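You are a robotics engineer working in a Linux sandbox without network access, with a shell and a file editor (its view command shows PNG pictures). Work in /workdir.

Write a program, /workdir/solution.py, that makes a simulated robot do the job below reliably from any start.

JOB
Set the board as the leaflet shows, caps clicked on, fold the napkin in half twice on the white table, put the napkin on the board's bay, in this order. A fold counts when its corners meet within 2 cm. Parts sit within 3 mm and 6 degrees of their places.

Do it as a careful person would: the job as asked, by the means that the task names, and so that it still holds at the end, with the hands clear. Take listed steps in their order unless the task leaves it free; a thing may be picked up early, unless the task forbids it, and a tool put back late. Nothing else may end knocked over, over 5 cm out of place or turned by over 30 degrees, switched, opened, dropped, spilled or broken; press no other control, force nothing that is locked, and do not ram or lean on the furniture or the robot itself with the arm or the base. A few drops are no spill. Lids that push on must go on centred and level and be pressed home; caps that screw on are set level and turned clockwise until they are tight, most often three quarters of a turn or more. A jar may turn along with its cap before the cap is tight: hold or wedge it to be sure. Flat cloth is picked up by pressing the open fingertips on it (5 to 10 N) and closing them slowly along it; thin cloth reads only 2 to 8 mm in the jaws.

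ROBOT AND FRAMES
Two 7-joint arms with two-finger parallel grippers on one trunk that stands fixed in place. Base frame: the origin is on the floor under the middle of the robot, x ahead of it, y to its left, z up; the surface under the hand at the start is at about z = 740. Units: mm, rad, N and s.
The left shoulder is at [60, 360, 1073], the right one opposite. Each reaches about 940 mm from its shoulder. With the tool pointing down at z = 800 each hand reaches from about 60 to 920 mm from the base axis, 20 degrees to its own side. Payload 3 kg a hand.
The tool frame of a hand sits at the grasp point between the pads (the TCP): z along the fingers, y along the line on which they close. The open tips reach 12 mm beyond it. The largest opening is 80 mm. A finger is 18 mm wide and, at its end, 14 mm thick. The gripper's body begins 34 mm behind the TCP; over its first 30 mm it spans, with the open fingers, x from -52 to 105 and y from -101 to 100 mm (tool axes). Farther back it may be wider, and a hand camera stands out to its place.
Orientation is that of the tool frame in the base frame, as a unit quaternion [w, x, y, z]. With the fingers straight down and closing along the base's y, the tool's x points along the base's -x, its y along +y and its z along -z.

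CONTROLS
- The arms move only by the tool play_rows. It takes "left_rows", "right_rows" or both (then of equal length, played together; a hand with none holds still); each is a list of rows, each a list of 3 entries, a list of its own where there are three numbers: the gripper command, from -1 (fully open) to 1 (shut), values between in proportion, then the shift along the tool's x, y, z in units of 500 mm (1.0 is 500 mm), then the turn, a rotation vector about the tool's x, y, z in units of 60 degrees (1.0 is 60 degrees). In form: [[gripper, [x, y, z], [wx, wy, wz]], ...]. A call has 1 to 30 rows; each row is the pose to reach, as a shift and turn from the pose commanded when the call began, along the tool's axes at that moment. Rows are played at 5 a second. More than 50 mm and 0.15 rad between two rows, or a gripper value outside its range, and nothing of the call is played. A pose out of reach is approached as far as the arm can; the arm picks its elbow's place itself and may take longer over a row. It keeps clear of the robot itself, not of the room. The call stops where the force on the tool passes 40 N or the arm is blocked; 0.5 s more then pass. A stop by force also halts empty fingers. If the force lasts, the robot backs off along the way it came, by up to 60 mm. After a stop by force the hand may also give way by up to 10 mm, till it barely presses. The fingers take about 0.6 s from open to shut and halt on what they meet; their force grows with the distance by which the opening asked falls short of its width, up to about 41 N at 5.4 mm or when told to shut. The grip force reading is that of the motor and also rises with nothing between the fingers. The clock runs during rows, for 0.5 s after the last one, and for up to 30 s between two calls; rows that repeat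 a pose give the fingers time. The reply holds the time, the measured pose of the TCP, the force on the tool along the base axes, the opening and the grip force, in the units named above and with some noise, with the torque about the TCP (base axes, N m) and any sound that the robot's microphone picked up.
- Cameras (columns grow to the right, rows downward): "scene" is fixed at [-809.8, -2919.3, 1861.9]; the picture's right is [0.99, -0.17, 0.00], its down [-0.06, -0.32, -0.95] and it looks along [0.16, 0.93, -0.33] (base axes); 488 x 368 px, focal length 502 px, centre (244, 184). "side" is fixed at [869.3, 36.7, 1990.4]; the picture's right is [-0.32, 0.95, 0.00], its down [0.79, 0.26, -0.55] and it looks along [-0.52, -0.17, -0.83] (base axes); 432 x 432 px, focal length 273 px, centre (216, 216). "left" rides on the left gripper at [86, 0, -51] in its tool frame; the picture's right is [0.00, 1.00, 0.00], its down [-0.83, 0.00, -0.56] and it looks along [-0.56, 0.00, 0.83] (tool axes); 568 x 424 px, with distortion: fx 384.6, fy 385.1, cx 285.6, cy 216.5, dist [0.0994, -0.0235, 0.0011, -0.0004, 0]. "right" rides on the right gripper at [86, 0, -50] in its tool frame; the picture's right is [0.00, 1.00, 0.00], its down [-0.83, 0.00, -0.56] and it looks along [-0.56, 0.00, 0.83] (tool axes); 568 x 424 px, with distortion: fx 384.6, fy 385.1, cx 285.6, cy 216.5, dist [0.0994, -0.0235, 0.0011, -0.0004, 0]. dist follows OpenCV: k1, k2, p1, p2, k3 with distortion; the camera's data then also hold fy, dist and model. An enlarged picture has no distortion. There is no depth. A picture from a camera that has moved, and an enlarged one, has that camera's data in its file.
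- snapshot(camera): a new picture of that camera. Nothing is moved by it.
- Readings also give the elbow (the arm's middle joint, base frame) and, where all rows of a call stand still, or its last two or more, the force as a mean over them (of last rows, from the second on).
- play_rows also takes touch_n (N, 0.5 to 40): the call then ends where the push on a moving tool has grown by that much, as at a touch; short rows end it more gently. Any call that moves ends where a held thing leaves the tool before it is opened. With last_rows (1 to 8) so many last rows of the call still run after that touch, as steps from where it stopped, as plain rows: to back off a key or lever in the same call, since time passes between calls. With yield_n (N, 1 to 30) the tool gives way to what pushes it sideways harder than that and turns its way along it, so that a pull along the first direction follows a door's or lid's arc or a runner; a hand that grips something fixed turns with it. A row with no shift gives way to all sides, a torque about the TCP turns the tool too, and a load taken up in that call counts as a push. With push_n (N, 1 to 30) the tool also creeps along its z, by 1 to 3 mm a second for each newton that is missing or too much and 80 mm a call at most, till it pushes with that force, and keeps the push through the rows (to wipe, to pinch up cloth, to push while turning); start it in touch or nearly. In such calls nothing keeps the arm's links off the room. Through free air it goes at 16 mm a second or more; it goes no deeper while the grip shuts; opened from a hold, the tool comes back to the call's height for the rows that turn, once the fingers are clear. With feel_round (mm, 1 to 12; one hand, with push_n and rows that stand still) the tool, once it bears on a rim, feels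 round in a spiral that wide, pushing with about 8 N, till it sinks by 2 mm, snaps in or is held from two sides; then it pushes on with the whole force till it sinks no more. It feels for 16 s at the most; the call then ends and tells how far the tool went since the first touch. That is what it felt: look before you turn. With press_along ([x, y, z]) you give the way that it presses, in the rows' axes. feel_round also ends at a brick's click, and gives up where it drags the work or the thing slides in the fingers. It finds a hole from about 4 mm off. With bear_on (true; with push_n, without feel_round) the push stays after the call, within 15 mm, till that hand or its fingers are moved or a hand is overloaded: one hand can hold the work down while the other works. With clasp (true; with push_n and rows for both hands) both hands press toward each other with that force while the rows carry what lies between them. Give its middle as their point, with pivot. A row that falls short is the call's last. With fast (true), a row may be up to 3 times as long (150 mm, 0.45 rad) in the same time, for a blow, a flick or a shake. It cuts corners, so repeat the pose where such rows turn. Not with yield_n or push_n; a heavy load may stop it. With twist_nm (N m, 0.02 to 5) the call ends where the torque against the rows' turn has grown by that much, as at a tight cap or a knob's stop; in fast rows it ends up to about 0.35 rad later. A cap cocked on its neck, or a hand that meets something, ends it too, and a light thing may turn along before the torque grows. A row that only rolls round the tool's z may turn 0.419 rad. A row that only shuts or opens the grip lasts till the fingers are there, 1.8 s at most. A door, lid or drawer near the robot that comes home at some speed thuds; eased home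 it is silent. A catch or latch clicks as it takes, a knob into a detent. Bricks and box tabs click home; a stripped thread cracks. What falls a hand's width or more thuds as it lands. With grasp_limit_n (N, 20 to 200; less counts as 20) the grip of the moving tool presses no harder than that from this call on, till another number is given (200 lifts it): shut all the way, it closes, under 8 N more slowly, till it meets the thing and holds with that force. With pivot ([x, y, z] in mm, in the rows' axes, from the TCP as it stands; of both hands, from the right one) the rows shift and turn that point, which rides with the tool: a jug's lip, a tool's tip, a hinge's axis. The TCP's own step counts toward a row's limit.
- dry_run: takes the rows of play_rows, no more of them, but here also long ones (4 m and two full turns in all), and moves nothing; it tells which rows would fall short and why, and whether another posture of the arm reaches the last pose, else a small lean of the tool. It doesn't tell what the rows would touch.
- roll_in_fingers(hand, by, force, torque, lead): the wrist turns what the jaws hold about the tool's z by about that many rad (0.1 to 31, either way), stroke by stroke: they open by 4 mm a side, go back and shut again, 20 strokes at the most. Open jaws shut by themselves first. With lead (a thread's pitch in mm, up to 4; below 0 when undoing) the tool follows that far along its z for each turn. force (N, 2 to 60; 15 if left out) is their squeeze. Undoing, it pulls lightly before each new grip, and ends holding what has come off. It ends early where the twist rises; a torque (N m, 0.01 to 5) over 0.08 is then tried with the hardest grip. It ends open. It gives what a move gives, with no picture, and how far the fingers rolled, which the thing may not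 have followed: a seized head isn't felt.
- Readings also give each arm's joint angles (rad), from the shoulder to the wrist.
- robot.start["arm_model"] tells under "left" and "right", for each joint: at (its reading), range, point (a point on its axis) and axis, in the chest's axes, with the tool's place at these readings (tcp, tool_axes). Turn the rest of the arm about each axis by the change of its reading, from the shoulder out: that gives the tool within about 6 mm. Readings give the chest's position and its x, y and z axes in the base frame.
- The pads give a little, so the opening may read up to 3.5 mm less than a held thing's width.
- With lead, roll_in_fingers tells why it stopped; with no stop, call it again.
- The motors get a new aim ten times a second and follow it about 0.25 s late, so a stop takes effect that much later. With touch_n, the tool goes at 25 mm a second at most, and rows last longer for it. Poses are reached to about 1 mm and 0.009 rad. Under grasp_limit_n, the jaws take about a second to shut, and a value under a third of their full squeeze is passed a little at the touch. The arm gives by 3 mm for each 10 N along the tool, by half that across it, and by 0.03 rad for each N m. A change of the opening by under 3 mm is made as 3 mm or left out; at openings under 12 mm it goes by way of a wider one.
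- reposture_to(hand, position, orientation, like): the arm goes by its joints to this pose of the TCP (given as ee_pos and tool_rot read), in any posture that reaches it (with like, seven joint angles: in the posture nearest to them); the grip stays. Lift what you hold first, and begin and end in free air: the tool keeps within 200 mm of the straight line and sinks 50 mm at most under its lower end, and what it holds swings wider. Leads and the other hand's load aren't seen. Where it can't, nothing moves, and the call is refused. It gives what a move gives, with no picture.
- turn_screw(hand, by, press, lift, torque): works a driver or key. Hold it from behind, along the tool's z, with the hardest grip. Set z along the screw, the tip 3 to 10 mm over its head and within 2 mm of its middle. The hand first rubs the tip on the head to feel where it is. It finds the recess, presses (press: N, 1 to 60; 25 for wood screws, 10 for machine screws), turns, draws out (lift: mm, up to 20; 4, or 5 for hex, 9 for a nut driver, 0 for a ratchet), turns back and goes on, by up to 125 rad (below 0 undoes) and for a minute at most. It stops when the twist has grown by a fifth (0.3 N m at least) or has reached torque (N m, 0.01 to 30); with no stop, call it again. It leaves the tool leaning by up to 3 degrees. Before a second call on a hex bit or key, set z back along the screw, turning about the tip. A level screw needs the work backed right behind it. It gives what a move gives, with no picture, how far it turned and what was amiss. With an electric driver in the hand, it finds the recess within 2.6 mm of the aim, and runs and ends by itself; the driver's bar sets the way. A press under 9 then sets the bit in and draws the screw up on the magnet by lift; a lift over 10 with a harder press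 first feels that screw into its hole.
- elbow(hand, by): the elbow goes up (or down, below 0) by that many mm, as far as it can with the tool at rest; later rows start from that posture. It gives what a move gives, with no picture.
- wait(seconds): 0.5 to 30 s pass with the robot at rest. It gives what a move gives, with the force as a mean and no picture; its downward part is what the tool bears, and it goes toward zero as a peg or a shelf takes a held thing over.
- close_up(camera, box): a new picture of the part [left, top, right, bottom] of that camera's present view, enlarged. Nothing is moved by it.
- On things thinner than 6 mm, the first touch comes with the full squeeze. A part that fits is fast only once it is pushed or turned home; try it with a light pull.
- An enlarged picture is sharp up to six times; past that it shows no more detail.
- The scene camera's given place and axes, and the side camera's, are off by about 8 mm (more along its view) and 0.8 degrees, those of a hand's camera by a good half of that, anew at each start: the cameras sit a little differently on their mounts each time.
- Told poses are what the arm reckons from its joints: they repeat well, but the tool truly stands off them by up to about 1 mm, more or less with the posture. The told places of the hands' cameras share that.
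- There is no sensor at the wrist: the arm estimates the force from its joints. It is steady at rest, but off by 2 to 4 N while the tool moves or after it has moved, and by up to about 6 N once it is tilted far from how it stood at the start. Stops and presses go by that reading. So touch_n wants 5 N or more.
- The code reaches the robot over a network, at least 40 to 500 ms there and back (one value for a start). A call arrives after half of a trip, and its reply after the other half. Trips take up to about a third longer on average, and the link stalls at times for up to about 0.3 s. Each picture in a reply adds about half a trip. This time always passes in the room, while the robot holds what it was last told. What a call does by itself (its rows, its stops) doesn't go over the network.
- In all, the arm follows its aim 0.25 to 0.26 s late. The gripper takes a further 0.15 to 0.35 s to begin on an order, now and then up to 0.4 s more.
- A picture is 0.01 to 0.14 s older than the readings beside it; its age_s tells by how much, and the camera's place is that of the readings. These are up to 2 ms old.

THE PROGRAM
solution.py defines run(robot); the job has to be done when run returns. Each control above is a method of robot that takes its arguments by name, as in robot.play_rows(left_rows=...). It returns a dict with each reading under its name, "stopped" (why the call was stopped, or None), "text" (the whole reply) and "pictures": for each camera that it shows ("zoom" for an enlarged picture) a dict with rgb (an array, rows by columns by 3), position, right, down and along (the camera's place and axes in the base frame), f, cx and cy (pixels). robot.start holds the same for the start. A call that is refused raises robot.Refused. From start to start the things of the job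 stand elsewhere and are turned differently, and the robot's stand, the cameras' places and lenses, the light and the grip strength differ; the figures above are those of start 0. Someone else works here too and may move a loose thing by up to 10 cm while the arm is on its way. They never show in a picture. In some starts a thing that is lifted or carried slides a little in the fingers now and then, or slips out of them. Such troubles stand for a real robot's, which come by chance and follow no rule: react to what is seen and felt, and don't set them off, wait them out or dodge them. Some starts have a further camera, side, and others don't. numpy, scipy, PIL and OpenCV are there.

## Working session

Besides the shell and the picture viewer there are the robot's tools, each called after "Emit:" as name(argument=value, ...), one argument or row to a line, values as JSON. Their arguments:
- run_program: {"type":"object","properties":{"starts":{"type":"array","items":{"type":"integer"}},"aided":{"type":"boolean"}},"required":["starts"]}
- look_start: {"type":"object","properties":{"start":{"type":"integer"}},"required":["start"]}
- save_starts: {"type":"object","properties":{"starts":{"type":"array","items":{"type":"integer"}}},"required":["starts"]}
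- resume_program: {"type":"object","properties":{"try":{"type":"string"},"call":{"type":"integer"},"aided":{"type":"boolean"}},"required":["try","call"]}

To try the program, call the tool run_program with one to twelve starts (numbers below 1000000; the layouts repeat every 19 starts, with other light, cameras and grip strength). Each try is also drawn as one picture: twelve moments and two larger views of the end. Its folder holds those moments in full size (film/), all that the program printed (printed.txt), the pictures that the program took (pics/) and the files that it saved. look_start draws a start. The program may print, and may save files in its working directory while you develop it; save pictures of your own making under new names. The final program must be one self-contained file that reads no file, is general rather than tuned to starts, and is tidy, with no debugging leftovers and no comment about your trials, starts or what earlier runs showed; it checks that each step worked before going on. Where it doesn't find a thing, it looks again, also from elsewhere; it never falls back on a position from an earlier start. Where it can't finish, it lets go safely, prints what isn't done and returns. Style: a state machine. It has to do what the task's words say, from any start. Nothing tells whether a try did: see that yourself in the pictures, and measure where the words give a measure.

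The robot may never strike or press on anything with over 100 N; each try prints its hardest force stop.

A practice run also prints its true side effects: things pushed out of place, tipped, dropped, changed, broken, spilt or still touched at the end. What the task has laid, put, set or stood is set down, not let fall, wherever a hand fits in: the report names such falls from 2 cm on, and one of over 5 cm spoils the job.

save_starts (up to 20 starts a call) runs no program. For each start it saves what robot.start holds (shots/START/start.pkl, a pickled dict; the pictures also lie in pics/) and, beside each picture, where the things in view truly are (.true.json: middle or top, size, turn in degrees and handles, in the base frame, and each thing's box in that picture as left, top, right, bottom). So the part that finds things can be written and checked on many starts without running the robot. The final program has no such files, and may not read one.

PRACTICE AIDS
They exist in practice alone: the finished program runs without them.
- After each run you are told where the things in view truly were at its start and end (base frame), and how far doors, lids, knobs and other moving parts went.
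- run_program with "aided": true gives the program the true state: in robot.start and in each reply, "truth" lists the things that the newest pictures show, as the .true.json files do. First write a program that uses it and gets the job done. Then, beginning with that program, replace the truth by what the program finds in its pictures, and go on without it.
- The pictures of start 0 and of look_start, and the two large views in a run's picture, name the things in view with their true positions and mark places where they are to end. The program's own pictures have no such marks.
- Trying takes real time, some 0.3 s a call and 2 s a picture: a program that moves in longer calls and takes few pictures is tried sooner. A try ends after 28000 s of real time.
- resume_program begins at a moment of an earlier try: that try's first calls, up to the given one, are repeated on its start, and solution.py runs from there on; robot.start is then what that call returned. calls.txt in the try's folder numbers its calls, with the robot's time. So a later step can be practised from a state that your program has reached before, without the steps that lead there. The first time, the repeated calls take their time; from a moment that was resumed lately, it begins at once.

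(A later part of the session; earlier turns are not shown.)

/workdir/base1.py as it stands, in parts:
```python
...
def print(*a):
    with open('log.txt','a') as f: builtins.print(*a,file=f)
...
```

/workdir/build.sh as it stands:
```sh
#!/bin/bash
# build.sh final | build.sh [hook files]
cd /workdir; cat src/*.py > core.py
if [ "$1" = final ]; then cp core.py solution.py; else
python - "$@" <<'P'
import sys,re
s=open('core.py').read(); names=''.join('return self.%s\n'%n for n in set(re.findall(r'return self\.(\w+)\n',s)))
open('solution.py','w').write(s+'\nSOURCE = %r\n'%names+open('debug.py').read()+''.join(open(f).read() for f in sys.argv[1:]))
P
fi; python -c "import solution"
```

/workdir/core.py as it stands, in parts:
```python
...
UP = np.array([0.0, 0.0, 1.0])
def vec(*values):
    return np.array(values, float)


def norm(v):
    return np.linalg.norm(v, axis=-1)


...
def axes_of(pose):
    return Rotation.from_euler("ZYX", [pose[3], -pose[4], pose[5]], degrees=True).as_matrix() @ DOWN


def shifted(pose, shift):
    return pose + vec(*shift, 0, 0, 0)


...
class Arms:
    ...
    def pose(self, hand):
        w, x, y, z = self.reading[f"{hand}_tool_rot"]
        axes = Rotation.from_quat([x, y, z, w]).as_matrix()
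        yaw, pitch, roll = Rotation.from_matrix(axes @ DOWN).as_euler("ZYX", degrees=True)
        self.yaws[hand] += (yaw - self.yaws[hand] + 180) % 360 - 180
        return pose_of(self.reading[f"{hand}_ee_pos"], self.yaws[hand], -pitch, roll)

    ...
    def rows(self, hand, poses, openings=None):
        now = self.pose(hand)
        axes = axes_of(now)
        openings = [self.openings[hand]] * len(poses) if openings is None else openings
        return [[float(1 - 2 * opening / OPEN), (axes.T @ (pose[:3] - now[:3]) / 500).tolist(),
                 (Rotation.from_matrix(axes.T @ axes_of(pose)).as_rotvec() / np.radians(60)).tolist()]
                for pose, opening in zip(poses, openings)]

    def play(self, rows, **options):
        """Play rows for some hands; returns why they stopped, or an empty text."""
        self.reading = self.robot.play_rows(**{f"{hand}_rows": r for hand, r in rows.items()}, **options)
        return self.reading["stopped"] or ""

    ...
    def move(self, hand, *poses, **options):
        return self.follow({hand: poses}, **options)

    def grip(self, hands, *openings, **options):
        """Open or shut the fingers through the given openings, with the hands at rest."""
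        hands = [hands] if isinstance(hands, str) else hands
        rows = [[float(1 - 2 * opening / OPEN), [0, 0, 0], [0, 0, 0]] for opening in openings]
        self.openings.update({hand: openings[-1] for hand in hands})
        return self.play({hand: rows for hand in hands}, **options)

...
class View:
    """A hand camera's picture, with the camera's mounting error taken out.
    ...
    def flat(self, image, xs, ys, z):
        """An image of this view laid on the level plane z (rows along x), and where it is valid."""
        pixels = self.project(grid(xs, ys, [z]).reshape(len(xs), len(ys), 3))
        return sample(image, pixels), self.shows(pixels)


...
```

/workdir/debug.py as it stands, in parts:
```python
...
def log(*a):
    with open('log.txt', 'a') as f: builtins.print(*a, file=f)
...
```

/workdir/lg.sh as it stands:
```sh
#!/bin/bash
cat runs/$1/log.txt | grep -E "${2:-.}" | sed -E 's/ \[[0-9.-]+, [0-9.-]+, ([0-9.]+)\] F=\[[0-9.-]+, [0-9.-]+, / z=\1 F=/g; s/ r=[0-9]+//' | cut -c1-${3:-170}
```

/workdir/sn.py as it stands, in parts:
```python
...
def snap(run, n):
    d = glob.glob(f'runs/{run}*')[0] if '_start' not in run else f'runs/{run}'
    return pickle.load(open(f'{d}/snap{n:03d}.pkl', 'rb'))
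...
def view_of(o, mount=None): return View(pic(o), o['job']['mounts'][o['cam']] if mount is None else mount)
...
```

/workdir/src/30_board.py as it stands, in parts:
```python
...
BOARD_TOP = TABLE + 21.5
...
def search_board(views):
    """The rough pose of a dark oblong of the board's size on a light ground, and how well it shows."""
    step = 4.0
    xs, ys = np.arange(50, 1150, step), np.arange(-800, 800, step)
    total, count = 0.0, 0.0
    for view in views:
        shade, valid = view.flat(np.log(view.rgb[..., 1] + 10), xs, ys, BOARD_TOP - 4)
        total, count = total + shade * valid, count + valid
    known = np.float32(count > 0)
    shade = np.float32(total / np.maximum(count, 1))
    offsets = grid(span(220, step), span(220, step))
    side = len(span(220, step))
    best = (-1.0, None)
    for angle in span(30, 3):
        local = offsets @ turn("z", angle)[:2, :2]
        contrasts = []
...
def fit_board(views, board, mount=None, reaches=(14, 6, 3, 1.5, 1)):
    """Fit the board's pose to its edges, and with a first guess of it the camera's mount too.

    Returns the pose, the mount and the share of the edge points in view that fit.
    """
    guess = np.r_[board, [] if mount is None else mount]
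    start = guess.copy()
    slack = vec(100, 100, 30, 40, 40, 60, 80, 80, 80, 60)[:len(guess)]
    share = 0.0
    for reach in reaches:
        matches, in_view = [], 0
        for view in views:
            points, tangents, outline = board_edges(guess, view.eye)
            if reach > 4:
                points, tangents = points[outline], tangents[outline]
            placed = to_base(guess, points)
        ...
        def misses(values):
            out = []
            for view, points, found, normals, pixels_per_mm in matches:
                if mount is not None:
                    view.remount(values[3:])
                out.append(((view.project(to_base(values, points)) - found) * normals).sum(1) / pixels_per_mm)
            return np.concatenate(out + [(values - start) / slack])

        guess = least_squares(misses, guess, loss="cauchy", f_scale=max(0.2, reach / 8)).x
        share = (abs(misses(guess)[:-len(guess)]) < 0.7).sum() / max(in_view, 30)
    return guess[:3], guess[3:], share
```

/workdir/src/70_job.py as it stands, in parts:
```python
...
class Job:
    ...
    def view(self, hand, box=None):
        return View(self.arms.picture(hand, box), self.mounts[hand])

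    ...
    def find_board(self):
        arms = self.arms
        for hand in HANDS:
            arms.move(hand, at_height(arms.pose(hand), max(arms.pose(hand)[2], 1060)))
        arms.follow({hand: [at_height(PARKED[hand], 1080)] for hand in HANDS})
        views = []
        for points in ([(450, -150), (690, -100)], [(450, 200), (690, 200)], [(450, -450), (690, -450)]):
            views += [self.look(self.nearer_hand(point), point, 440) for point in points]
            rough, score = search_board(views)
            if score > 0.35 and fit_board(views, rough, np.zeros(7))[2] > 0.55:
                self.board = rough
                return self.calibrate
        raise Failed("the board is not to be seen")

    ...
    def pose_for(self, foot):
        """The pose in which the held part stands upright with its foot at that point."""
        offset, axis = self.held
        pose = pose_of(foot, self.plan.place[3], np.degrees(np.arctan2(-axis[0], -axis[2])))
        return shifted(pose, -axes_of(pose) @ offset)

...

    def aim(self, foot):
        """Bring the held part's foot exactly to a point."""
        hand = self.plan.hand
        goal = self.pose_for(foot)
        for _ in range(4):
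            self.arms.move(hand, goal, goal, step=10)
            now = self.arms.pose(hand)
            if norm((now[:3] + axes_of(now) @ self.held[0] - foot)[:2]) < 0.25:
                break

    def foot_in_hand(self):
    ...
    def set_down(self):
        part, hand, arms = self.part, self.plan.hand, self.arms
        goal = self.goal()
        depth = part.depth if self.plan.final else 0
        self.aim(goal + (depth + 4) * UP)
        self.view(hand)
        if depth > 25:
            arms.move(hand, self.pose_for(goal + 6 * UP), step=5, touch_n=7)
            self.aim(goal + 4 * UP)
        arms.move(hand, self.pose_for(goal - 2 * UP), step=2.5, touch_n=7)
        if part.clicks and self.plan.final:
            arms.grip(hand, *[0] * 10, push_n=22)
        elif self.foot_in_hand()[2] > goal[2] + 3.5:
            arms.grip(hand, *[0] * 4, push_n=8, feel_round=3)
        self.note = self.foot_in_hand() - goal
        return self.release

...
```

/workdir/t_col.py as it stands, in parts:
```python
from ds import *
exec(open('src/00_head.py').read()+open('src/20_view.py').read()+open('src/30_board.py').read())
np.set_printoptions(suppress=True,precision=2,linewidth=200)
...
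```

View /workdir/v/a.png

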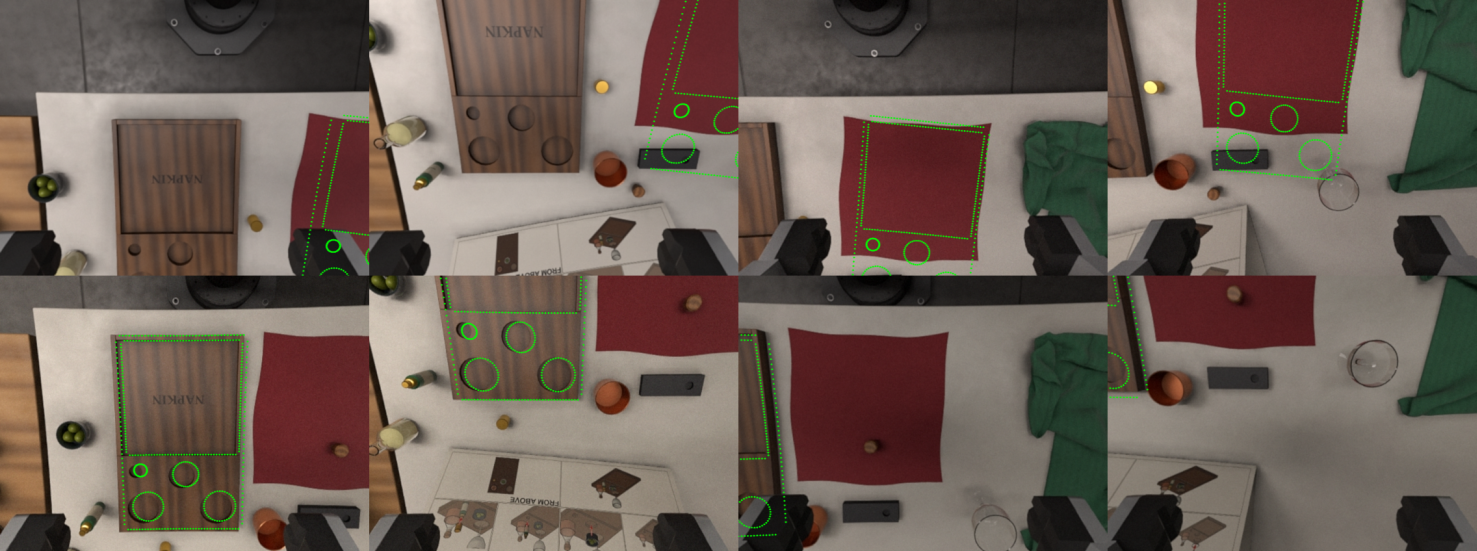

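```bash
cd /workdir; cat base1.py; grep -n "def fold1" -A48 exp_cloth.py
```

```text
import numpy as np, cv2, pickle, time, os, builtins, traceback
def print(*a):
    with open('log.txt','a') as f: builtins.print(*a,file=f)
from scipy.spatial.transform import Rotation as Rot
np.set_printoptions(suppress=True,precision=1,linewidth=200)
DOWN=np.diag([-1.,1,-1])
def q2R(q): return Rot.from_quat([q[1],q[2],q[3],q[0]]).as_matrix()
def Rz(a): return Rot.from_euler('z',a,degrees=True).as_matrix()
def Ry(a): return Rot.from_euler('y',a,degrees=True).as_matrix()
def Rx(a): return Rot.from_euler('x',a,degrees=True).as_matrix()
def ori(yaw=0,tilt=0,roll=0): return Rz(yaw)@Ry(-tilt)@Rx(roll)@DOWN
def A(*a): return np.array(a,float)
def rv(R0,R1): return Rot.from_matrix(R0.T@R1).as_rotvec()
H=['right','left']
class Bot:
    def __init__(s,robot):
        s.r=robot; s.last=robot.start; s.n=0; s.t0=time.time(); s.truth={t['name']:t for t in robot.start.get('truth',[])}
        if 'left_ee_pos' not in s.last: s.last=robot.wait(seconds=0.5)
        s.g={h:(0 if s.last[h+'_grip_width']<10 else s.last[h+'_grip_width']) for h in H}
    def pose(s,h): return np.array(s.last[h+'_ee_pos']),q2R(s.last[h+'_tool_rot'])
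    def w(s,h): return s.last[h+'_grip_width']
    def gf(s,h): return s.last[h+'_gripper_force']
    def show(s,tag,hs):
        o=s.last
        print(tag,'t=%.1f r=%.0f'%(o['time'],time.time()-s.t0),o['stopped'] or '',*[f"{h[0]} {o[h+'_ee_pos']} F={o[h+'_contact_force']} w={o[h+'_grip_width']} gf={o[h+'_gripper_force']}" for h in hs])
        std=('time','left_','right_','chest','right joints','left joints')
        for l in o['text'].split('\n'):
            if not l.startswith(std+('stopped','stops so')): print('     >',l)
    def rows(s,h,poses):
        p0,R0=s.pose(h)
        return [[float(np.clip(1-s.g[h]/40,-1,1)),list(R0.T@(np.array(p)-p0)/500),list(rv(R0,R)/np.radians(60))] for p,R in poses]
    def follow(s,ways,w=None,step=45,tag='move',**kw):
        """ways: hand -> list of (p,R), equal length"""
        ways={h:[(np.array(p,float),s.pose(h)[1] if R is None else R) for p,R in l] for h,l in ways.items()}
        if w is not None:
            for h in ways: s.g[h]=w
        for _ in range(8):
            fine={h:[] for h in ways}; at={h:s.pose(h) for h in ways}; owner=[]
            for k in range(len(next(iter(ways.values())))):
                n=int(max(max(1,np.ceil(np.linalg.norm(l[k][0]-at[h][0])/step),np.ceil(np.linalg.norm(rv(at[h][1],l[k][1]))/0.14)) for h,l in ways.items()))
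                for h,l in ways.items():
                    p0,R0=at[h]; d=l[k][0]-p0; r=rv(R0,l[k][1])
                    fine[h]+=[(p0+d*i/n,R0@Rot.from_rotvec(r*i/n).as_matrix()) for i in range(1,n+1)]; at[h]=l[k]
                owner+=[k]*n
            s.last=s.r.play_rows(**{h+'_rows':s.rows(h,f[:30]) for h,f in fine.items()},**kw)
            s.show(tag,ways)
            if s.last['stopped'] or len(owner)<=30: break
            ways={h:l[owner[30]:] for h,l in ways.items()}
        return s.last
    def moves(s,goals,w=None,**kw): return s.follow({h:[g] for h,g in goals.items()},w,**kw)
    def move(s,h,p,R=None,w=None,**kw): return s.follow({h:[(p,R)]},w,**kw)
    def grip(s,hs,widths,**kw):
        if isinstance(hs,str): hs=[hs]
        s.last=s.r.play_rows(**{h+'_rows':[[1-w/40,[0,0,0],[0,0,0]] for w in widths] for h in hs},**kw)
        for h in hs: s.g[h]=widths[-1]
        s.show('grip%s'%[round(w) for w in widths],hs)
    def dry(s,ways): return s.r.dry_run(**{h+'_rows':s.rows(h,l) for h,l in ways.items()})
    def snap(s,c,box=None):
        o=s.r.snapshot(camera=c) if box is None else s.r.close_up(camera=c,box=[int(v) for v in box])
        s.n+=1
        o['state']={k:v for k,v in s.last.items() if k not in('pictures','truth','text')}
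        o['cam']=c
        pickle.dump(o,open('snap%03d.pkl'%s.n,'wb'))
        T={t['name']:t for t in o.get('truth',[])}; s.truth.update(T)
        if 'napkin' in T: print('   snap',s.n,c,np.array(T['napkin']['own_corners']).astype(int).tolist(),T['napkin']['top_z'],T['napkin']['lies_open'])
        return o
    def C(s): return np.array(s.truth['napkin']['own_corners'])[:,:2]
def variant():
    import re
    m=re.search(r'start(\d+)',os.getcwd())
    return int(m.group(1)) if m else -1
def proj(p,X):
    d=np.array(X,float)-p['position']; z=d@p['along']
    return np.array([p['cx']+p['f']*(d@p['right'])/z,p['cy']+p['f']*(d@p['down'])/z]),p['f']/z
def zoom_at(b,cam,X,half,p=None):
    p=p or b.snap(cam)['pictures'][cam]
    (u,v),k=proj(p,X); Hh,W=p['rgb'].shape[:2]; r=half*k
    return b.snap(cam,[max(0,u-r*W/Hh),max(0,v-r),min(W,u+r*W/Hh),min(Hh,v+r)])
def run(robot):
    try: main(Bot(robot))
    except Exception: print(traceback.format_exc()[-900:])
20:def fold1(b,Y,end,d):
21-    B=np.array(b.truth['martini board']['centre'][:2]); C=b.C(); c=C.mean(0)
22-    nr,nl,fr,fl=[C[np.argmax((C-c)@d_)] for d_ in([-1,-1],[-1,1],[1,-1],[1,1])]
23-    yaw=np.degrees(np.arctan2(*(fr+fl-nr-nl)[::-1]))
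24-    c=c-d*2.5*Rz(yaw)[:2,0]
25-    half=116; w=54
26-    b.moves(pair(c,yaw,half+10,900))
27-    pinch(b,c,yaw,half,753,w,10)
28-    hang=131-w/2; top=752+hang+22
29-    swing(b,(c,yaw,half,753),(c,yaw,half,top),11)
30-    ex=Rz(Y)[:2,0]*d; end=B+end; st=end-1.35*hang*ex
31-    swing(b,(c,yaw,half,top),(st,Y,half,top),14)
32-    swing(b,(st,Y,half,top),(end,Y,half,758),18)
33-    b.grip(H,[30,80,80])
34-    swing(b,(end,Y,half,758),(end,Y,half,900),4)
35-    if Y: swing(b,(end,Y,half,900),(end,0,half+60,940),8)
36-    return B,look(b,end-45*ex,'fold1')
37-def press(b,h,g,R,w,f,z=754):
38-    b.move(h,[*g,790],R,w); b.move(h,[*g,z+7],R,step=15); b.move(h,[*g,z],R,step=3); b.grip(h,[w]*4,push_n=f)
39-def sweep(b,h,d,w,f):
40-    R=b.pose(h)[1]
41-    b.last=b.r.play_rows(**{h+'_rows':[[1-x/40,list(R.T@A(*d,0)*(w-x)/2/500),[0,0,0]] for x in np.repeat(np.linspace(w,12,9)[1:],2)]},push_n=f); b.show('sweep',[h])
42-    b.grip(h,[0,0],push_n=f)
43-def release(b,h,R):
44-    p=b.pose(h)[0]; b.grip(h,[30,70,70]); b.move(h,p+A(0,0,110),R)
45-def faces(b,P):
46-    B,C=fold1(b,90,A(-62,175),-1); h='left'; edge=B[0]-205
47-    o=np.argsort(C[:,0]); near=C[o[:2]].mean(0); far=C[o[2:]].mean(0)
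48-    E=near-A(0,63); s=E[0]-(edge-P['over'])
49-    press(b,h,E+A(50,0),ori(0),70,P['fs'])
50-    p,R=b.pose(h); b.follow({h:[(p-A(s,0,0),R)]},step=5,push_n=P['fs'])
51-    b.move(h,p+A(-s,0,60),R,step=20)
52-    b.move(h,[edge+20,E[1],900],ori(-90))
53-    side(b,'slid',[edge+60,E[1],750]); C=b.C(); near=C[o[:2]].mean(0); far=C[o[2:]].mean(0); E=near-A(0,63); F=far-A(0,63)
54-    def tip(x,y,z,roll): R=Ry(roll)@ori(-90); return A(x,y,z)-12*R[:,2],R
55-    r0=P['r0']; p,R=tip(edge-3,E[1],743,r0)
56-    b.move(h,p-50*R[:,2]+A(0,0,60),R,50); b.move(h,p-50*R[:,2],R); b.move(h,p,R,step=12); b.move(h,p,R)
57-    b.grip(h,[30,14,0,0]); side(b,'held',[edge,E[1],750],50)
58-    r1=P['r1']; xe=F[0]-P['back']; xm=(edge-3+xe)/2
59-    way=[tip(edge-3+(xe-edge+3)*t,E[1]+(F[1]-E[1])*t,743+t*P['ze']+P['arc']*np.sin(np.pi*t),r0+(r1-r0)*t) for t in np.linspace(0,1,25)[1:]]
60-    b.follow({h:way[:12]}); side(b,'mid',[xm,E[1],790]); b.follow({h:way[12:]}); side(b,'laid',[xm+50,E[1],760])
61-    release(b,h,ori(-90))
62-    C=look(b,A(xm+60,E[1]),'fold2')
63-    transfer(b,B,C.mean(0)-A(0,63),A(1,0))
64-def transfer(b,B,F,d):
65-    h='left'; yaw=np.degrees(np.arctan2(d[1],d[0])); R=ori(yaw-90); w=50
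66-    b.move(h,[*(F-d*120),900],R)
67-    press(b,h,F-d*(88+w/2),R,w,8,756); sweep(b,h,d,w,8); side(b,'regrasp',[*(F-d*60),760])
68-    p=b.pose(h)[0]; b.move(h,[*p[:2],910],R,step=14)
```

```bash
cd /workdir; cat exp6.py | sed -n '/def sweep2/,/^def [a-z]*(/p' | head -40; cat exp7.py | sed -n '/def fold2/,/^def main/p' | head -60; cat exp8.py; grep -h "STOP" runs/032_start57[68]/log.txt | sed 's/.*STOP//' | sed -E 's/row [0-9]+/row N/' | sort | uniq -c
```

```text
def sweep2(b,h,d,w,f,end):
    R=b.pose(h)[1]
    b.last=b.r.play_rows(**{h+'_rows':[[1-x/40,list(R.T@A(*d,0)*(w-x)/2/500),[0,0,0]] for x in np.repeat(np.linspace(w,12,9)[1:],2)]},push_n=f); b.show('sweep',[h])
    b.grip(h,[end,end],push_n=f)
def go(b,h,way,**k):
def fold2(b,P):
    B,C=fold1(b,0,A(-115,290),-1); h='left'; b.move('right',[420,-560,1000],ori(0))
    o=np.argsort(C[:,1]); near=C[o[2:]].mean(0); far=C[o[:2]].mean(0); u=(near-far)/np.linalg.norm(near-far); ex=A(u[1],-u[0]); yaw=np.degrees(np.arctan2(ex[1],ex[0]))
    w=P['w']; f=P['f']; R=ori(yaw,0,-P['roll']); g=near-ex*P['across']+u*(5-w/2)
    press(b,h,g,R,w,f,753); sweep2(b,h,-u,w,f,P['end']); print('  held',b.w(h),b.gf(h))
    p=b.pose(h)[0]; a=(near-p[:2])@u; run=260-2*a+P['over']
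    way=[([*(p[:2]-u*run*(1-np.cos(np.pi*t))/2),754+P['arc']*(130-a)*np.sin(np.pi*t)+(P['ze']-754)*t],ori(yaw)) for t in np.linspace(0,1,25)[1:]]
    go(b,h,way); b.grip(h,[20,40,40]); b.move(h,b.pose(h)[0]+A(0,0,70),step=20)
    k=far+u*16-ex*14
    if P['iron']:
        b.move(h,[*k,800],ori(yaw-90),30); b.move(h,[*k,757],step=8); b.grip(h,[30]*4,push_n=5); b.move(h,[*k,820],step=8)
    c=far-ex*60+u*62
    top(b,h,c,'fold2'); return B,c
def turn(b,h,k,by):
    b.move(h,[*k,820],ori(-by/2),60); press(b,h,k,ori(-by/2),60,8,757)
    for y in ((0,90) if by==180 else (by/2,)): b.follow({h:[(b.pose(h)[0],ori(y))]},push_n=8)
    b.move(h,[*k,830])
def planz(b,P):
    B,c=fold2(b,P); h='left'
    if P['turn']: turn(b,h,c,P['turn'])
    X=red_pts(top(b,h,c,'turned'),745); C=b.C()
    x=np.median(X[:,0]); front=np.percentile(X[abs(X[:,0]-x)<20,1],0.2); back=np.percentile(X[:,1],99); m=X[:,1]<front+35; x=(np.percentile(X[m,0],1)+np.percentile(X[m,0],99))/2+P['dx']
    print('front %.0f x %.0f len'%(front,x),(front-C[:,1]).round())
    w=P['wr']; R=ori(0,0,P['rr']); press(b,h,A(x,front+P['ins']-w/2),R,w,P['fr'],756); print('STAGE press'); b.snap(h,[100,200,470,424])
    sweep2(b,h,A(0,1),w,P['fr'],P['er']); print('STAGE swept'); b.snap(h,[100,200,470,424])
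    p=b.pose(h)[0]; L=back-p[1]; e=A(B[0]-65+P['dx'],B[1]+62-L); zt=P['zt']
    go(b,h,[([p[0],p[1]-15,zt],ori(0)),([e[0],e[1]+20,zt],ori(0))],step=10); side(b,'drag',[*e+A(0,50),770])
    go(b,h,[([*e,772],ori(0))],step=6); b.grip(h,[20,40,40]); b.move(h,b.pose(h)[0]+A(0,0,90),step=20)
    b.move(h,[B[0]-90,B[1]+20,940],ori(0,-15),80); print('STAGE bay'); b.snap(h)
def go(b,h,way,**k):
    for _ in range(4):
        b.follow({h:way},**k)
        if not b.last['stopped']: return
        if len(way)>3:
            p=b.pose(h)[0]; i=int(np.argmin([np.linalg.norm(np.array(q)-p) for q,R in way])); way=way[min(i+1,len(way)-1):]
def turn(b,h,k,by):
    b.move(h,[*k,820],ori(-by/2),60); press(b,h,k,ori(-by/2),60,8,757)
    for y in ((0,by/2) if by>100 else (by/2,)): b.follow({h:[(b.pose(h)[0]+A(0,12,0),ori(y))]},push_n=8)
    b.move(h,b.pose(h)[0]+A(0,0,70))
def planz(b,P):
    B,c=fold2(b,P); h='left'
    turn(b,h,c,P['turn'])
    X=red_pts(top(b,h,c+A(0,20),'turned'),745); C=b.C(); back=np.percentile(X[:,1],99.5)
    if P['turn']==135: front=np.percentile(X[:,1],0.05); x=X[X[:,1]<front+25,0].mean()
    else: x=np.median(X[:,0]); front=np.percentile(X[abs(X[:,0]-x)<20,1],0.2); m=X[:,1]<front+35; x=(np.percentile(X[m,0],1)+np.percentile(X[m,0],99))/2+P['dx']
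    w=P['wr']; yw=P['yw']; R=ori(yw,0,P['rr'])
    if yw:
        b.move(h,[x,front+P['ins'],860],R); press(b,h,A(x,front+P['ins']),R,w,P['fr'],754); b.grip(h,list(np.repeat(np.linspace(w,14,7)[1:],2)),push_n=P['fr']); b.grip(h,[P['er']]*2,push_n=P['fr'])
    else: press(b,h,A(x,front+P['ins']-w/2),R,w,P['fr'],756); sweep2(b,h,A(0,1),w,P['fr'],P['er'])
    print('STAGE swept'); b.snap(h,[100,200,470,424])
    p=b.pose(h)[0]; e=A(B[0]-65+P['dx'],B[1]+(front+back)/2-p[1])*[1,0]+[0,B[1]-((front+back)/2-p[1])]; zt=P['zt']; R=ori(yw)
    go(b,h,[([p[0],p[1]-8,zt],R)],step=8); side(b,'lifted',[*p[:2]+A(0,50),770])
    go(b,h,[([e[0],e[1]+20,zt],R)],step=10)
    go(b,h,[([*e,772],R)],step=6); b.grip(h,[20,40,50]); b.move(h,b.pose(h)[0]+A(0,0,90),step=20)
    b.move(h,[B[0]-90,B[1]+20,940],ori(0,-15),80); print('STAGE bay'); b.snap(h)
      3  stopped in row N (right hand): the force on the tool changed by as much as was asked; the commanded pose now lies on the row's line, as far along as the tool got
```

```bash
cd /workdir; d=$(ls -d runs/028_* | head -1); cat $d/log.txt | sed -E 's/ r=[0-9]+//; s/stopped in row ([0-9]+).*tool (left|right) /STOP\1 /' | cut -c1-190 | grep -v "^   snap" | head -70; cat par.py; sed -n 1,19p exp_cloth.py
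```

```text
{}
move t=3.0  r [473.2, -18.2, 900.3] F=[-0.7, -0.4, 1.1] w=79.9 gf=0.0 l [480.2, 233.2, 899.9] F=[2.6, 1.6, 0.6] w=79.9 gf=0.0
move t=4.4  r [474.5, -8.8, 799.9] F=[0.3, 0.9, 1.6] w=54.1 gf=0.1 l [480.8, 223.1, 799.8] F=[1.1, 0.7, -0.4] w=54.1 gf=0.1
move t=5.4  r [473.7, -8.1, 760.5] F=[-1.1, 0.8, 0.8] w=54.1 gf=0.1 l [480.3, 223.6, 760.4] F=[0.8, 1.3, 1.1] w=54.1 gf=0.0
move t=6.6  r [474.0, -9.0, 753.8] F=[-1.9, 0.6, 3.3] w=54.1 gf=0.1 l [480.3, 223.7, 753.6] F=[2.1, 1.3, 2.6] w=54.1 gf=0.0
grip[54, 54, 54, 54] t=8.1  r [474.5, -8.5, 753.6] F=[-3.5, -1.2, 10.7] w=54.1 gf=0.1 l [480.5, 223.6, 753.4] F=[2.0, 2.6, 8.2] w=54.1 gf=0.0
grip[0, 0] t=10.9  r [474.9, -8.1, 753.5] F=[-1.3, 1.1, 9.9] w=2.0 gf=38.3 l [480.3, 222.8, 753.3] F=[1.5, 0.5, 5.4] w=2.0 gf=38.2
move t=13.7  r [473.7, -8.8, 873.7] F=[-0.8, 0.0, -0.7] w=2.0 gf=38.2 l [479.6, 223.5, 874.9] F=[-0.3, 0.9, 0.2] w=2.0 gf=37.6
move t=17.1  r [540.7, 13.7, 877.9] F=[-0.1, 1.0, 2.6] w=2.0 gf=37.8 l [541.0, 246.1, 878.0] F=[-1.2, 0.7, 0.8] w=2.0 gf=37.7
move t=21.4  r [399.8, 14.2, 758.1] F=[1.8, 1.2, 2.3] w=2.0 gf=37.8 l [399.7, 245.9, 757.8] F=[0.6, 1.7, 2.5] w=2.0 gf=37.8
grip[30, 80, 80] t=23.6  r [399.8, 14.2, 758.1] F=[1.5, 1.1, 1.6] w=79.9 gf=0.1 l [399.8, 245.9, 757.8] F=[-0.1, 1.2, 2.1] w=79.9 gf=0.0
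move t=25.1  r [400.1, 14.1, 900.3] F=[-0.9, -0.3, 0.0] w=79.9 gf=0.1 l [401.2, 246.3, 899.6] F=[0.4, 1.9, 0.7] w=79.9 gf=0.1
STAGE fold1
move t=28.2  l [454.7, 129.8, 961.1] F=[0.4, 0.4, -0.6] w=79.9 gf=0.0 r [480.2, -269.9, 1000.3] F=[-1.5, -0.4, 0.4] w=79.9 gf=0.0
move t=30.5  r [419.9, -560.7, 999.3] F=[-0.2, 0.2, 0.1] w=79.9 gf=0.0
move t=32.3  l [449.3, 238.9, 789.8] F=[0.1, 1.8, -1.3] w=53.1 gf=0.2
move t=33.3  l [449.8, 238.9, 759.9] F=[1.1, 0.7, 1.3] w=53.1 gf=0.0
move t=34.6  l [449.7, 237.6, 753.5] F=[3.3, 2.8, 2.5] w=53.1 gf=0.0
grip[53, 53, 53, 53] t=36.0  l [449.8, 237.3, 753.0] F=[1.7, 4.0, 7.7] w=53.1 gf=0.1
sweep t=39.8  l [450.5, 218.2, 753.4] F=[0.7, 3.3, 10.3] w=10.2 gf=5.2
grip[4, 4] t=41.2  l [450.1, 217.9, 753.4] F=[0.4, 1.8, 6.1] w=5.3 gf=5.2
  held 5.3 5.2
move t=46.7  l [449.8, 40.4, 762.8] F=[0.6, 1.2, 2.5] w=5.3 gf=5.0
grip[20, 40, 40] t=48.3  l [449.9, 40.5, 762.8] F=[0.7, 1.2, 2.1] w=40.3 gf=0.1
move t=49.7  l [449.5, 40.7, 832.9] F=[1.8, -0.5, 1.2] w=40.3 gf=0.0
move t=52.8  l [499.0, 15.5, 799.7] F=[0.7, 2.4, 1.1] w=30.4 gf=0.0
move t=54.6  l [497.2, 16.6, 756.6] F=[1.3, 0.7, 1.7] w=30.4 gf=0.1
grip[30, 30, 30, 30] t=56.1  l [497.7, 16.7, 755.3] F=[0.3, 1.3, 4.1] w=30.4 gf=0.7
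move t=58.5  l [497.5, 16.5, 818.7] F=[0.3, 1.0, 0.3] w=30.4 gf=0.0
STAGE fold2
move t=61.5  l [461.8, 63.0, 940.0] F=[-0.4, 0.1, 0.8] w=79.5 gf=0.0
move t=64.7  l [451.5, 62.8, 819.0] F=[0.4, 2.0, 0.3] w=59.4 gf=0.1
move t=65.6  l [451.6, 61.7, 791.4] F=[0.6, 1.2, 1.2] w=59.4 gf=0.1
move t=66.6  l [452.4, 62.6, 763.0] F=[2.0, 2.0, 2.1] w=59.4 gf=0.2
move t=67.8  l [451.7, 62.8, 757.8] F=[1.0, -0.2, 2.8] w=59.4 gf=0.1
grip[60, 60, 60, 60] t=69.2  l [452.3, 62.5, 755.6] F=[2.3, 0.1, 6.8] w=59.4 gf=0.0
move t=72.3  l [453.4, 74.0, 755.4] F=[1.1, 0.9, 7.0] w=59.4 gf=0.0
move t=75.3  l [453.0, 86.0, 754.9] F=[1.4, 1.3, 7.9] w=59.1 gf=0.1
move t=76.5  l [452.0, 86.4, 821.9] F=[0.8, 0.0, 0.5] w=59.4 gf=0.1
STAGE turned
move t=79.5  l [462.2, 82.2, 940.2] F=[2.2, 0.6, -0.1] w=79.5 gf=0.1
move t=81.2  l [493.6, 33.4, 790.2] F=[-0.8, 1.2, 1.5] w=53.5 gf=0.1
move t=82.2  l [494.1, 33.4, 762.6] F=[1.3, 0.5, 2.3] w=53.5 gf=0.1
move t=83.5  l [493.3, 34.2, 756.3] F=[0.4, -0.4, 4.4] w=53.5 gf=0.0
grip[54, 54, 54, 54] t=84.9  l [493.9, 33.6, 754.1] F=[-2.7, 0.9, 14.0] w=53.8 gf=0.8
sweep t=88.7  l [494.9, 52.0, 754.2] F=[-1.7, -0.4, 13.4] w=11.6 gf=5.2
grip[0, 0] t=90.5  l [495.2, 53.2, 754.0] F=[-2.1, -0.5, 14.9] w=2.6 gf=38.3
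STAGE swept
move t=92.5  l [493.3, 46.6, 787.5] F=[0.9, -0.5, -0.5] w=2.6 gf=38.0
STAGE lifted
move t=97.8  l [490.5, -170.7, 793.6] F=[0.2, 2.9, 0.5] w=2.6 gf=38.3
move t=99.4  l [490.4, -190.7, 772.6] F=[0.3, 0.7, 2.0] w=2.6 gf=38.1
grip[20, 40, 50] t=100.8  l [490.3, -190.7, 772.3] F=[0.5, 0.5, 1.8] w=49.5 gf=0.0
move t=102.4  l [489.9, -191.0, 862.8] F=[1.4, 1.1, -0.8] w=49.5 gf=0.2
move t=103.8  l [425.5, -140.2, 939.5] F=[1.5, -0.1, 3.0] w=79.5 gf=0.1
STAGE bay
Z=dict(fn=planz,w=53,f=8,roll=1.2,across=62,end=4,over=1,arc=0.9,ze=766,iron=1,turn=180,wr=54,ins=40,fr=14,rr=0,er=0,zt=794,dx=40,yw=0)
S={**Z,'turn':90,'wr':38,'ins':29,'rr':4,'fr':18,'dx':0}
PARAMS={475:Z,480:Z,481:{**Z,'dx':50},492:{**Z,'dx':30},494:{**Z,'ins':33,'wr':47},499:{**Z,'ins':47,'wr':61},500:{**Z,'dx':48,'ins':33,'wr':47},511:{**Z,'fr':24},513:{**Z,'dx':48,'ins':46,'wr':60,'rr':2},518:S,519:{**S,'dx':15},530:{**S,'ins':33,'wr':42}}
def pair(c,yaw,half,z,tilts=(0,0),lyaw=-90,roll=0):
    u=Rz(yaw)[:2,1]; L=Rz(yaw)@Ry(roll)@Rz(-yaw)
    return {'right':([*(c-u*half),z],L@ori(yaw+90,tilts[0])),'left':([*(c+u*half),z],L@ori(yaw+lyaw,tilts[1]))}
def swing(b,a,e,n,w=None,rolls=(0,0),**k):
    a=[np.array(v,float) for v in a]; e=[np.array(v,float) for v in e]
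    P=[pair(*[x+(y-x)*t for x,y in zip(a,e)],roll=rolls[0]+t*(rolls[1]-rolls[0]),**k) for t in np.linspace(0,1,n+1)[1:]]
    b.follow({h:[p[h] for p in P] for h in H},w)
def pinch(b,c,yaw,half,z,w,f,**k):
    b.moves(pair(c,yaw,half,800,**k),w)
    b.moves(pair(c,yaw,half,z+7,**k),step=20)
    b.moves(pair(c,yaw,half,z,**k),step=3)
    b.grip(H,[w]*4,push_n=f)
    b.grip(H,[0,0],push_n=f)
def look(b,c,tag,h='left'):
    o='right' if h=='left' else 'left'; print('STAGE',tag)
    b.moves({h:([c[0]+10,c[1],960],ori(0,-15)),o:([480,c[1]+(400 if o=='left' else -400),1000],ori(0))},80)
    b.snap(h); return b.C()
def side(b,tag,X,half=110):
    print('STAGE',tag); zoom_at(b,'scene',X,half,b.r.start['pictures']['scene'])
```

```bash
cd /workdir
cat > ed.py <<'E'
def sub(f,a,b,c=1):
    f='src/'+f if not f.endswith('debug.py') else f
    s=open(f).read(); assert a in s,(f,a); open(f,'w').write(s.replace(a,b,c))
E
python - <<'E'
from ed import sub
sub('30_board.py','''    slack = vec(100, 100, 30, 40, 40, 60, 80, 80, 80, 60)[:len(guess)]''','''    slack = vec(100, 100, 30, 10, 10, 18, 25, 25, 25, 20)[:len(guess)]''')
sub('30_board.py','''            return np.concatenate(out + [(values - start) / slack])

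        guess = least_squares(misses, guess, loss="cauchy", f_scale=max(0.2, reach / 8)).x
        share = (abs(misses(guess)[:-len(guess)]) < 0.7).sum() / max(in_view, 30)
    return guess[:3], guess[3:], share
''','''            return np.concatenate(out)

        def costs(values, scale=max(0.2, reach / 8)):
            scaled = misses(values) / scale
            return np.r_[np.sign(scaled) * np.sqrt(np.log1p(scaled ** 2)), 3 * (values - start) / slack]

        guess = least_squares(costs, guess).x
        share = (abs(misses(guess)) < 0.7).sum() / max(in_view, 30)
    return guess[:3], guess[3:], share
''')
sub('30_board.py','''        shade, valid = view.flat(np.log(view.rgb[..., 1] + 10), xs, ys, BOARD_TOP - 4)
''','''        red, green, blue = np.moveaxis(cv2.GaussianBlur(view.rgb, (0, 0), 1.5), -1, 0)
        cloth = (red > 1.7 * green) & (green < 1.12 * blue)
        shade = np.log(np.where(cloth, np.percentile(green, 90), green) + 10)
        shade, valid = view.flat(np.float32(shade), xs, ys, BOARD_TOP - 4)
''')
sub('70_job.py','''            rough, score = search_board(views)
''','''            rough, score = search_board([View(view.picture, np.zeros(7)) for view in views])
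''')
E
./build.sh; cat > t1.py <<'E'
from sn import *
import re,time
from multiprocessing import Pool
def one(run):
    run=run[5:]; L=open(f'runs/{run}/log.txt').read()
    sh=[(int(n),h,s) for n,h,s in re.findall(r'SHOT (\d+) (\w+) (\w+)',L)]
    views=[view_of(snap(run,n)) for n,h,s in sh if s=='find_board'][:2]
    r,sc=search_board(views); b,m,share=fit_board(views,r,np.zeros(7)); out=f'{run} {r} {sc:.2f} {b} {m} {share:.2f}'
    for hand in ('left','right'):
        ns=[n for n,h,s in sh if s=='calibrate' and h==hand]
        if len(ns)==5:
            t=time.time(); b,m,share=fit_board([view_of(snap(run,n),np.zeros(7)) for n in ns],r,np.zeros(7)); out+=f'\n      {hand} {b} {m} {share:.2f} {time.time()-t:.1f}s'
    return out+'\n      '+''.join(re.findall(r"NOTE (\[.*'right.*)",L))
print(*Pool(6).map(one,sorted(glob.glob('runs/03[12]_*'))),sep='\n')
E
nproc; OMP_NUM_THREADS=1 python t1.py
```

```text
2
031_start570 [ 518. -156.    0.] 0.58 [ 512.9 -162.2    0.1] [-1.5 -4.  -2.2  0.6 -4.8  9.5 10.1] 0.83
      
031_start571 [ 566. -116.    0.] 0.57 [ 563.1 -114.8   -0. ] [-0.6 -3.5  3.9 -1.3  4.4  5.6 -1.3] 0.87
      left [ 565.9 -109.7    0. ] [-0.1 -1.8  1.   5.1 -0.4 -4.2  0.3] 0.89 1.0s
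      right [ 565.7 -109.4   -0.1] [ 4.3 -0.8  3.2 -0.2  5.1  7.1  1.5] 0.91 1.5s
      [ 565.7 -109.4   -0.1] {'right': array([ 4., -1.,  3., -0.,  5.,  7.,  2.]), 'left': array([-0., -2.,  1.,  5., -0., -4.,  0.])}
031_start572 [ 558. -212.    0.] 0.57 [ 563.6 -209.7    0. ] [ -0.4   1.5 -12.7  -8.4   8.8   2.8  11.2] 0.74
      left [ 565.3 -209.1   -0. ] [ 5.1 -1.   1.8 -4.  -6.2  7.5  4.6] 0.93 1.1s
      right [ 564.  -209.8    0.1] [-1.1  4.5 -9.1 -2.5 11.3  3.3  1.3] 0.87 1.2s
      [ 564.  -209.8    0.1] {'right': array([-1.,  4., -9., -3., 11.,  3.,  1.]), 'left': array([ 5., -1.,  2., -4., -6.,  7.,  5.])}
031_start573 [666. -52.   0.] 0.61 [667.4 -58.9   0.1] [  0.1  -4.6  -5.   -5.1 -11.8  -0.4   7.9] 0.90
      left [665.5 -61.6  -0. ] [-4.4  3.5  0.4  1.   0.6 -0.7  2.3] 0.75 1.2s
      
031_start574 [ 614. -108.    0.] 0.59 [ 613.4 -112.4   -0. ] [-0.5 -1.2  9.2  1.7 -8.5 -0.1  1.5] 0.91
      left [ 615.3 -110.9    0. ] [ 1.8  2.  -7.8 -3.4 -4.2 -4.2 -0.3] 0.91 1.5s
      right [ 615.8 -110.6    0.2] [ 0.2  0.8  9.8  0.7 -5.3 -2.9  2. ] 0.94 1.5s
      [ 615.8 -110.6    0.2] {'right': array([ 0.,  1., 10.,  1., -5., -3.,  2.]), 'left': array([ 2.,  2., -8., -3., -4., -4., -0.])}
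031_start575 [ 566. -160.    0.] 0.58 [ 565.7 -153.7    0.1] [ 4.5  1.1 -3.3  2.4 10.3  6.2  4.3] 0.81
      left [ 565.3 -160.2   -0.3] [7.9 1.1 2.5 4.9 2.6 4.1 1.4] 0.92 1.4s
      
032_start576 [ 566. -208.    0.] 0.59 [ 560.8 -199.2    0.1] [ 9.7 -5.3 -4.  -2.7  1.2 -6.1 11.4] 0.83
      left [ 565.5 -209.1   -0. ] [ 1.8 10.1  4.3  3.9  0.3  1.3 -1.8] 0.91 0.9s
      right [ 564.2 -209.4   -0. ] [-0.1 -1.9 -0.8 -2.7  0.3 -3.8  4.9] 0.92 0.9s
      [ 564.2 -209.4   -0. ] {'right': array([-0., -2., -1., -3.,  0., -4.,  5.]), 'left': array([ 2., 10.,  4.,  4.,  0.,  1., -2.])}
032_start578 [ 618. -156.    0.] 0.61 [ 614.7 -158.8    0.1] [-0.1 -5.4 -2.4  0.  -3.1 -5.2  3.4] 0.87
      left [ 615.8 -161.    -0. ] [  3.5   6.7 -14.4  -0.2   0.9 -11.4   0.7] 0.84 1.0s
      right [ 616.5 -160.4    0.2] [-1.5 -3.  -3.1  0.6 -2.7 -5.   8.2] 0.91 0.5s
      [ 616.5 -160.4    0.2] {'right': array([-1., -3., -3.,  1., -3., -5.,  8.]), 'left': array([  4.,   7., -14.,  -0.,   1., -11.,   1.])}
032_start579 [ 614. -108.    0.] 0.60 [ 616.2 -108.7   -0.1] [ 0.8 -3.8  2.4 -9.3  0.1  4.  13.7] 0.84
      left [ 615. -109.    0.] [-1.7  4.1  2.   4.   3.2  2.9 -1.2] 0.92 1.1s
      right [ 613.2 -110.3    0.2] [-2.  -3.3  7.1 -3.   3.3 -1.   1.3] 0.90 1.1s
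      [ 613.2 -110.3    0.2] {'right': array([-2., -3.,  7., -3.,  3., -1.,  1.]), 'left': array([-2.,  4.,  2.,  4.,  3.,  3., -1.])}
032_start580 [ 610. -164.    0.] 0.58 [ 615.8 -160.2    0.1] [-0.1 -0.1  7.5 -9.8  7.5 -1.7 14. ] 0.83
      
032_start581 [ 518. -160.    0.] 0.56 [ 509.6 -150.8    0.1] [11.6 -7.   1.7  5.1  1.1 -4.2  8.5] 0.83
      
032_start582 [570.   0.   0.] 0.56 [561.9 -14.3   0.1] [ -0.1  -6.4  12.9   5.8 -17.1   4.1  -4.6] 0.83
      left [565.3 -10.5   0. ] [-2.7 -2.7  1.   5.6 -4.9  2.8 -2.7] 0.88 0.5s
      right [565.4 -10.8   0.2] [  2.1  -3.9  11.2   3.  -14.    0.6   2.6] 0.90 0.8s
      [565.4 -10.8   0.2] {'right': array([  2.,  -4.,  11.,   3., -14.,   1.,   3.]), 'left': array([-3., -3.,  1.,  6., -5.,  3., -3.])}
```

```bash
cd /workdir; python - <<'E'
from ed import sub
sub('70_job.py','''        goal = self.pose_for(foot)
        for _ in range(4):
            self.arms.move(hand, goal, goal, step=10)
            now = self.arms.pose(hand)
            if norm((now[:3] + axes_of(now) @ self.held[0] - foot)[:2]) < 0.25:
                break
''','''        for height in (12, 6, 0):
            goal = self.pose_for(foot + height * UP)
            if self.arms.move(hand, goal, goal, step=10, **options):
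                return
''')
sub('70_job.py','def aim(self, foot):','def aim(self, foot, **options):')
sub('70_job.py','''            arms.move(hand, self.pose_for(goal + 6 * UP), step=5, touch_n=7)
            self.aim(goal + 4 * UP)
''','''            self.aim(goal + 3 * UP, touch_n=7)
''')
sub('70_job.py','''self.aim(goal + (depth + 4) * UP)''','''self.aim(goal + (depth + 3) * UP)''')
sub('70_job.py','''            arms.grip(hand, *[0] * 10, push_n=22)
''','''            for force in (8, 12, 16, 20, 25, 30):
                arms.grip(hand, *[0] * 5, push_n=force)
                if "heard" in arms.reading["text"]:
                    break
            print({k: v for k, v in arms.reading.items() if not k.startswith(("left", "right", "chest", "text", "truth"))})
            arms.play({hand: arms.rows(hand, [shifted(arms.pose(hand), 0.55 * force * UP)] * 2)})
''')
E
./build.sh; grep SHOT runs/032_start576/log.txt | tail -24 | tr '\n' ';'; python sn.py 032_start576 4 0.8 20 21 22 23 26 27 28 29 38 39 40 41
```

```text
  SHOT 18 left survey;  SHOT 19 right approach [731.0, -46.0, 761.0] tilt 0;  SHOT 20 right grasp [731.0, -46.0, 761.0] tilt 0;  SHOT 21 right grasp [730.0, -46.0, 761.0] tilt 0;  SHOT 22 right carry [690.0, -272.0, 818.0] tilt 0;  SHOT 23 right set_down [689.0, -272.0, 787.0] tilt 0;  SHOT 24 right release [690.0, -272.0, 774.0] tilt 0;  SHOT 25 right approach [714.0, -374.0, 784.0] tilt 0;  SHOT 26 right grasp [714.0, -374.0, 784.0] tilt 0;  SHOT 27 right grasp [713.0, -374.0, 784.0] tilt 0;  SHOT 28 right carry [688.0, -272.0, 873.0] tilt 1;  SHOT 29 right set_down [688.0, -272.0, 843.0] tilt 1;  SHOT 30 right release [690.0, -271.0, 801.0] tilt 0;  SHOT 31 left approach [737.0, 184.0, 752.0] tilt 0;  SHOT 32 left grasp [737.0, 184.0, 752.0] tilt 0;  SHOT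 33 left grasp [737.0, 185.0, 752.0] tilt 0;  SHOT 34 left carry [497.0, -208.0, 799.0] tilt 0;  SHOT 35 left set_down [498.0, -209.0, 769.0] tilt 0;  SHOT 36 left release [499.0, -209.0, 765.0] tilt 0;  SHOT 37 right approach [499.0, -209.0, 765.0] tilt 0;  SHOT 38 right grasp [499.0, -209.0, 765.0] tilt 0;  SHOT 39 right grasp [498.0, -209.0, 766.0] tilt 0;  SHOT 40 right carry [689.0, -269.0, 893.0] tilt 0;  SHOT 41 right set_down [690.0, -270.0, 861.0] tilt 0;
```

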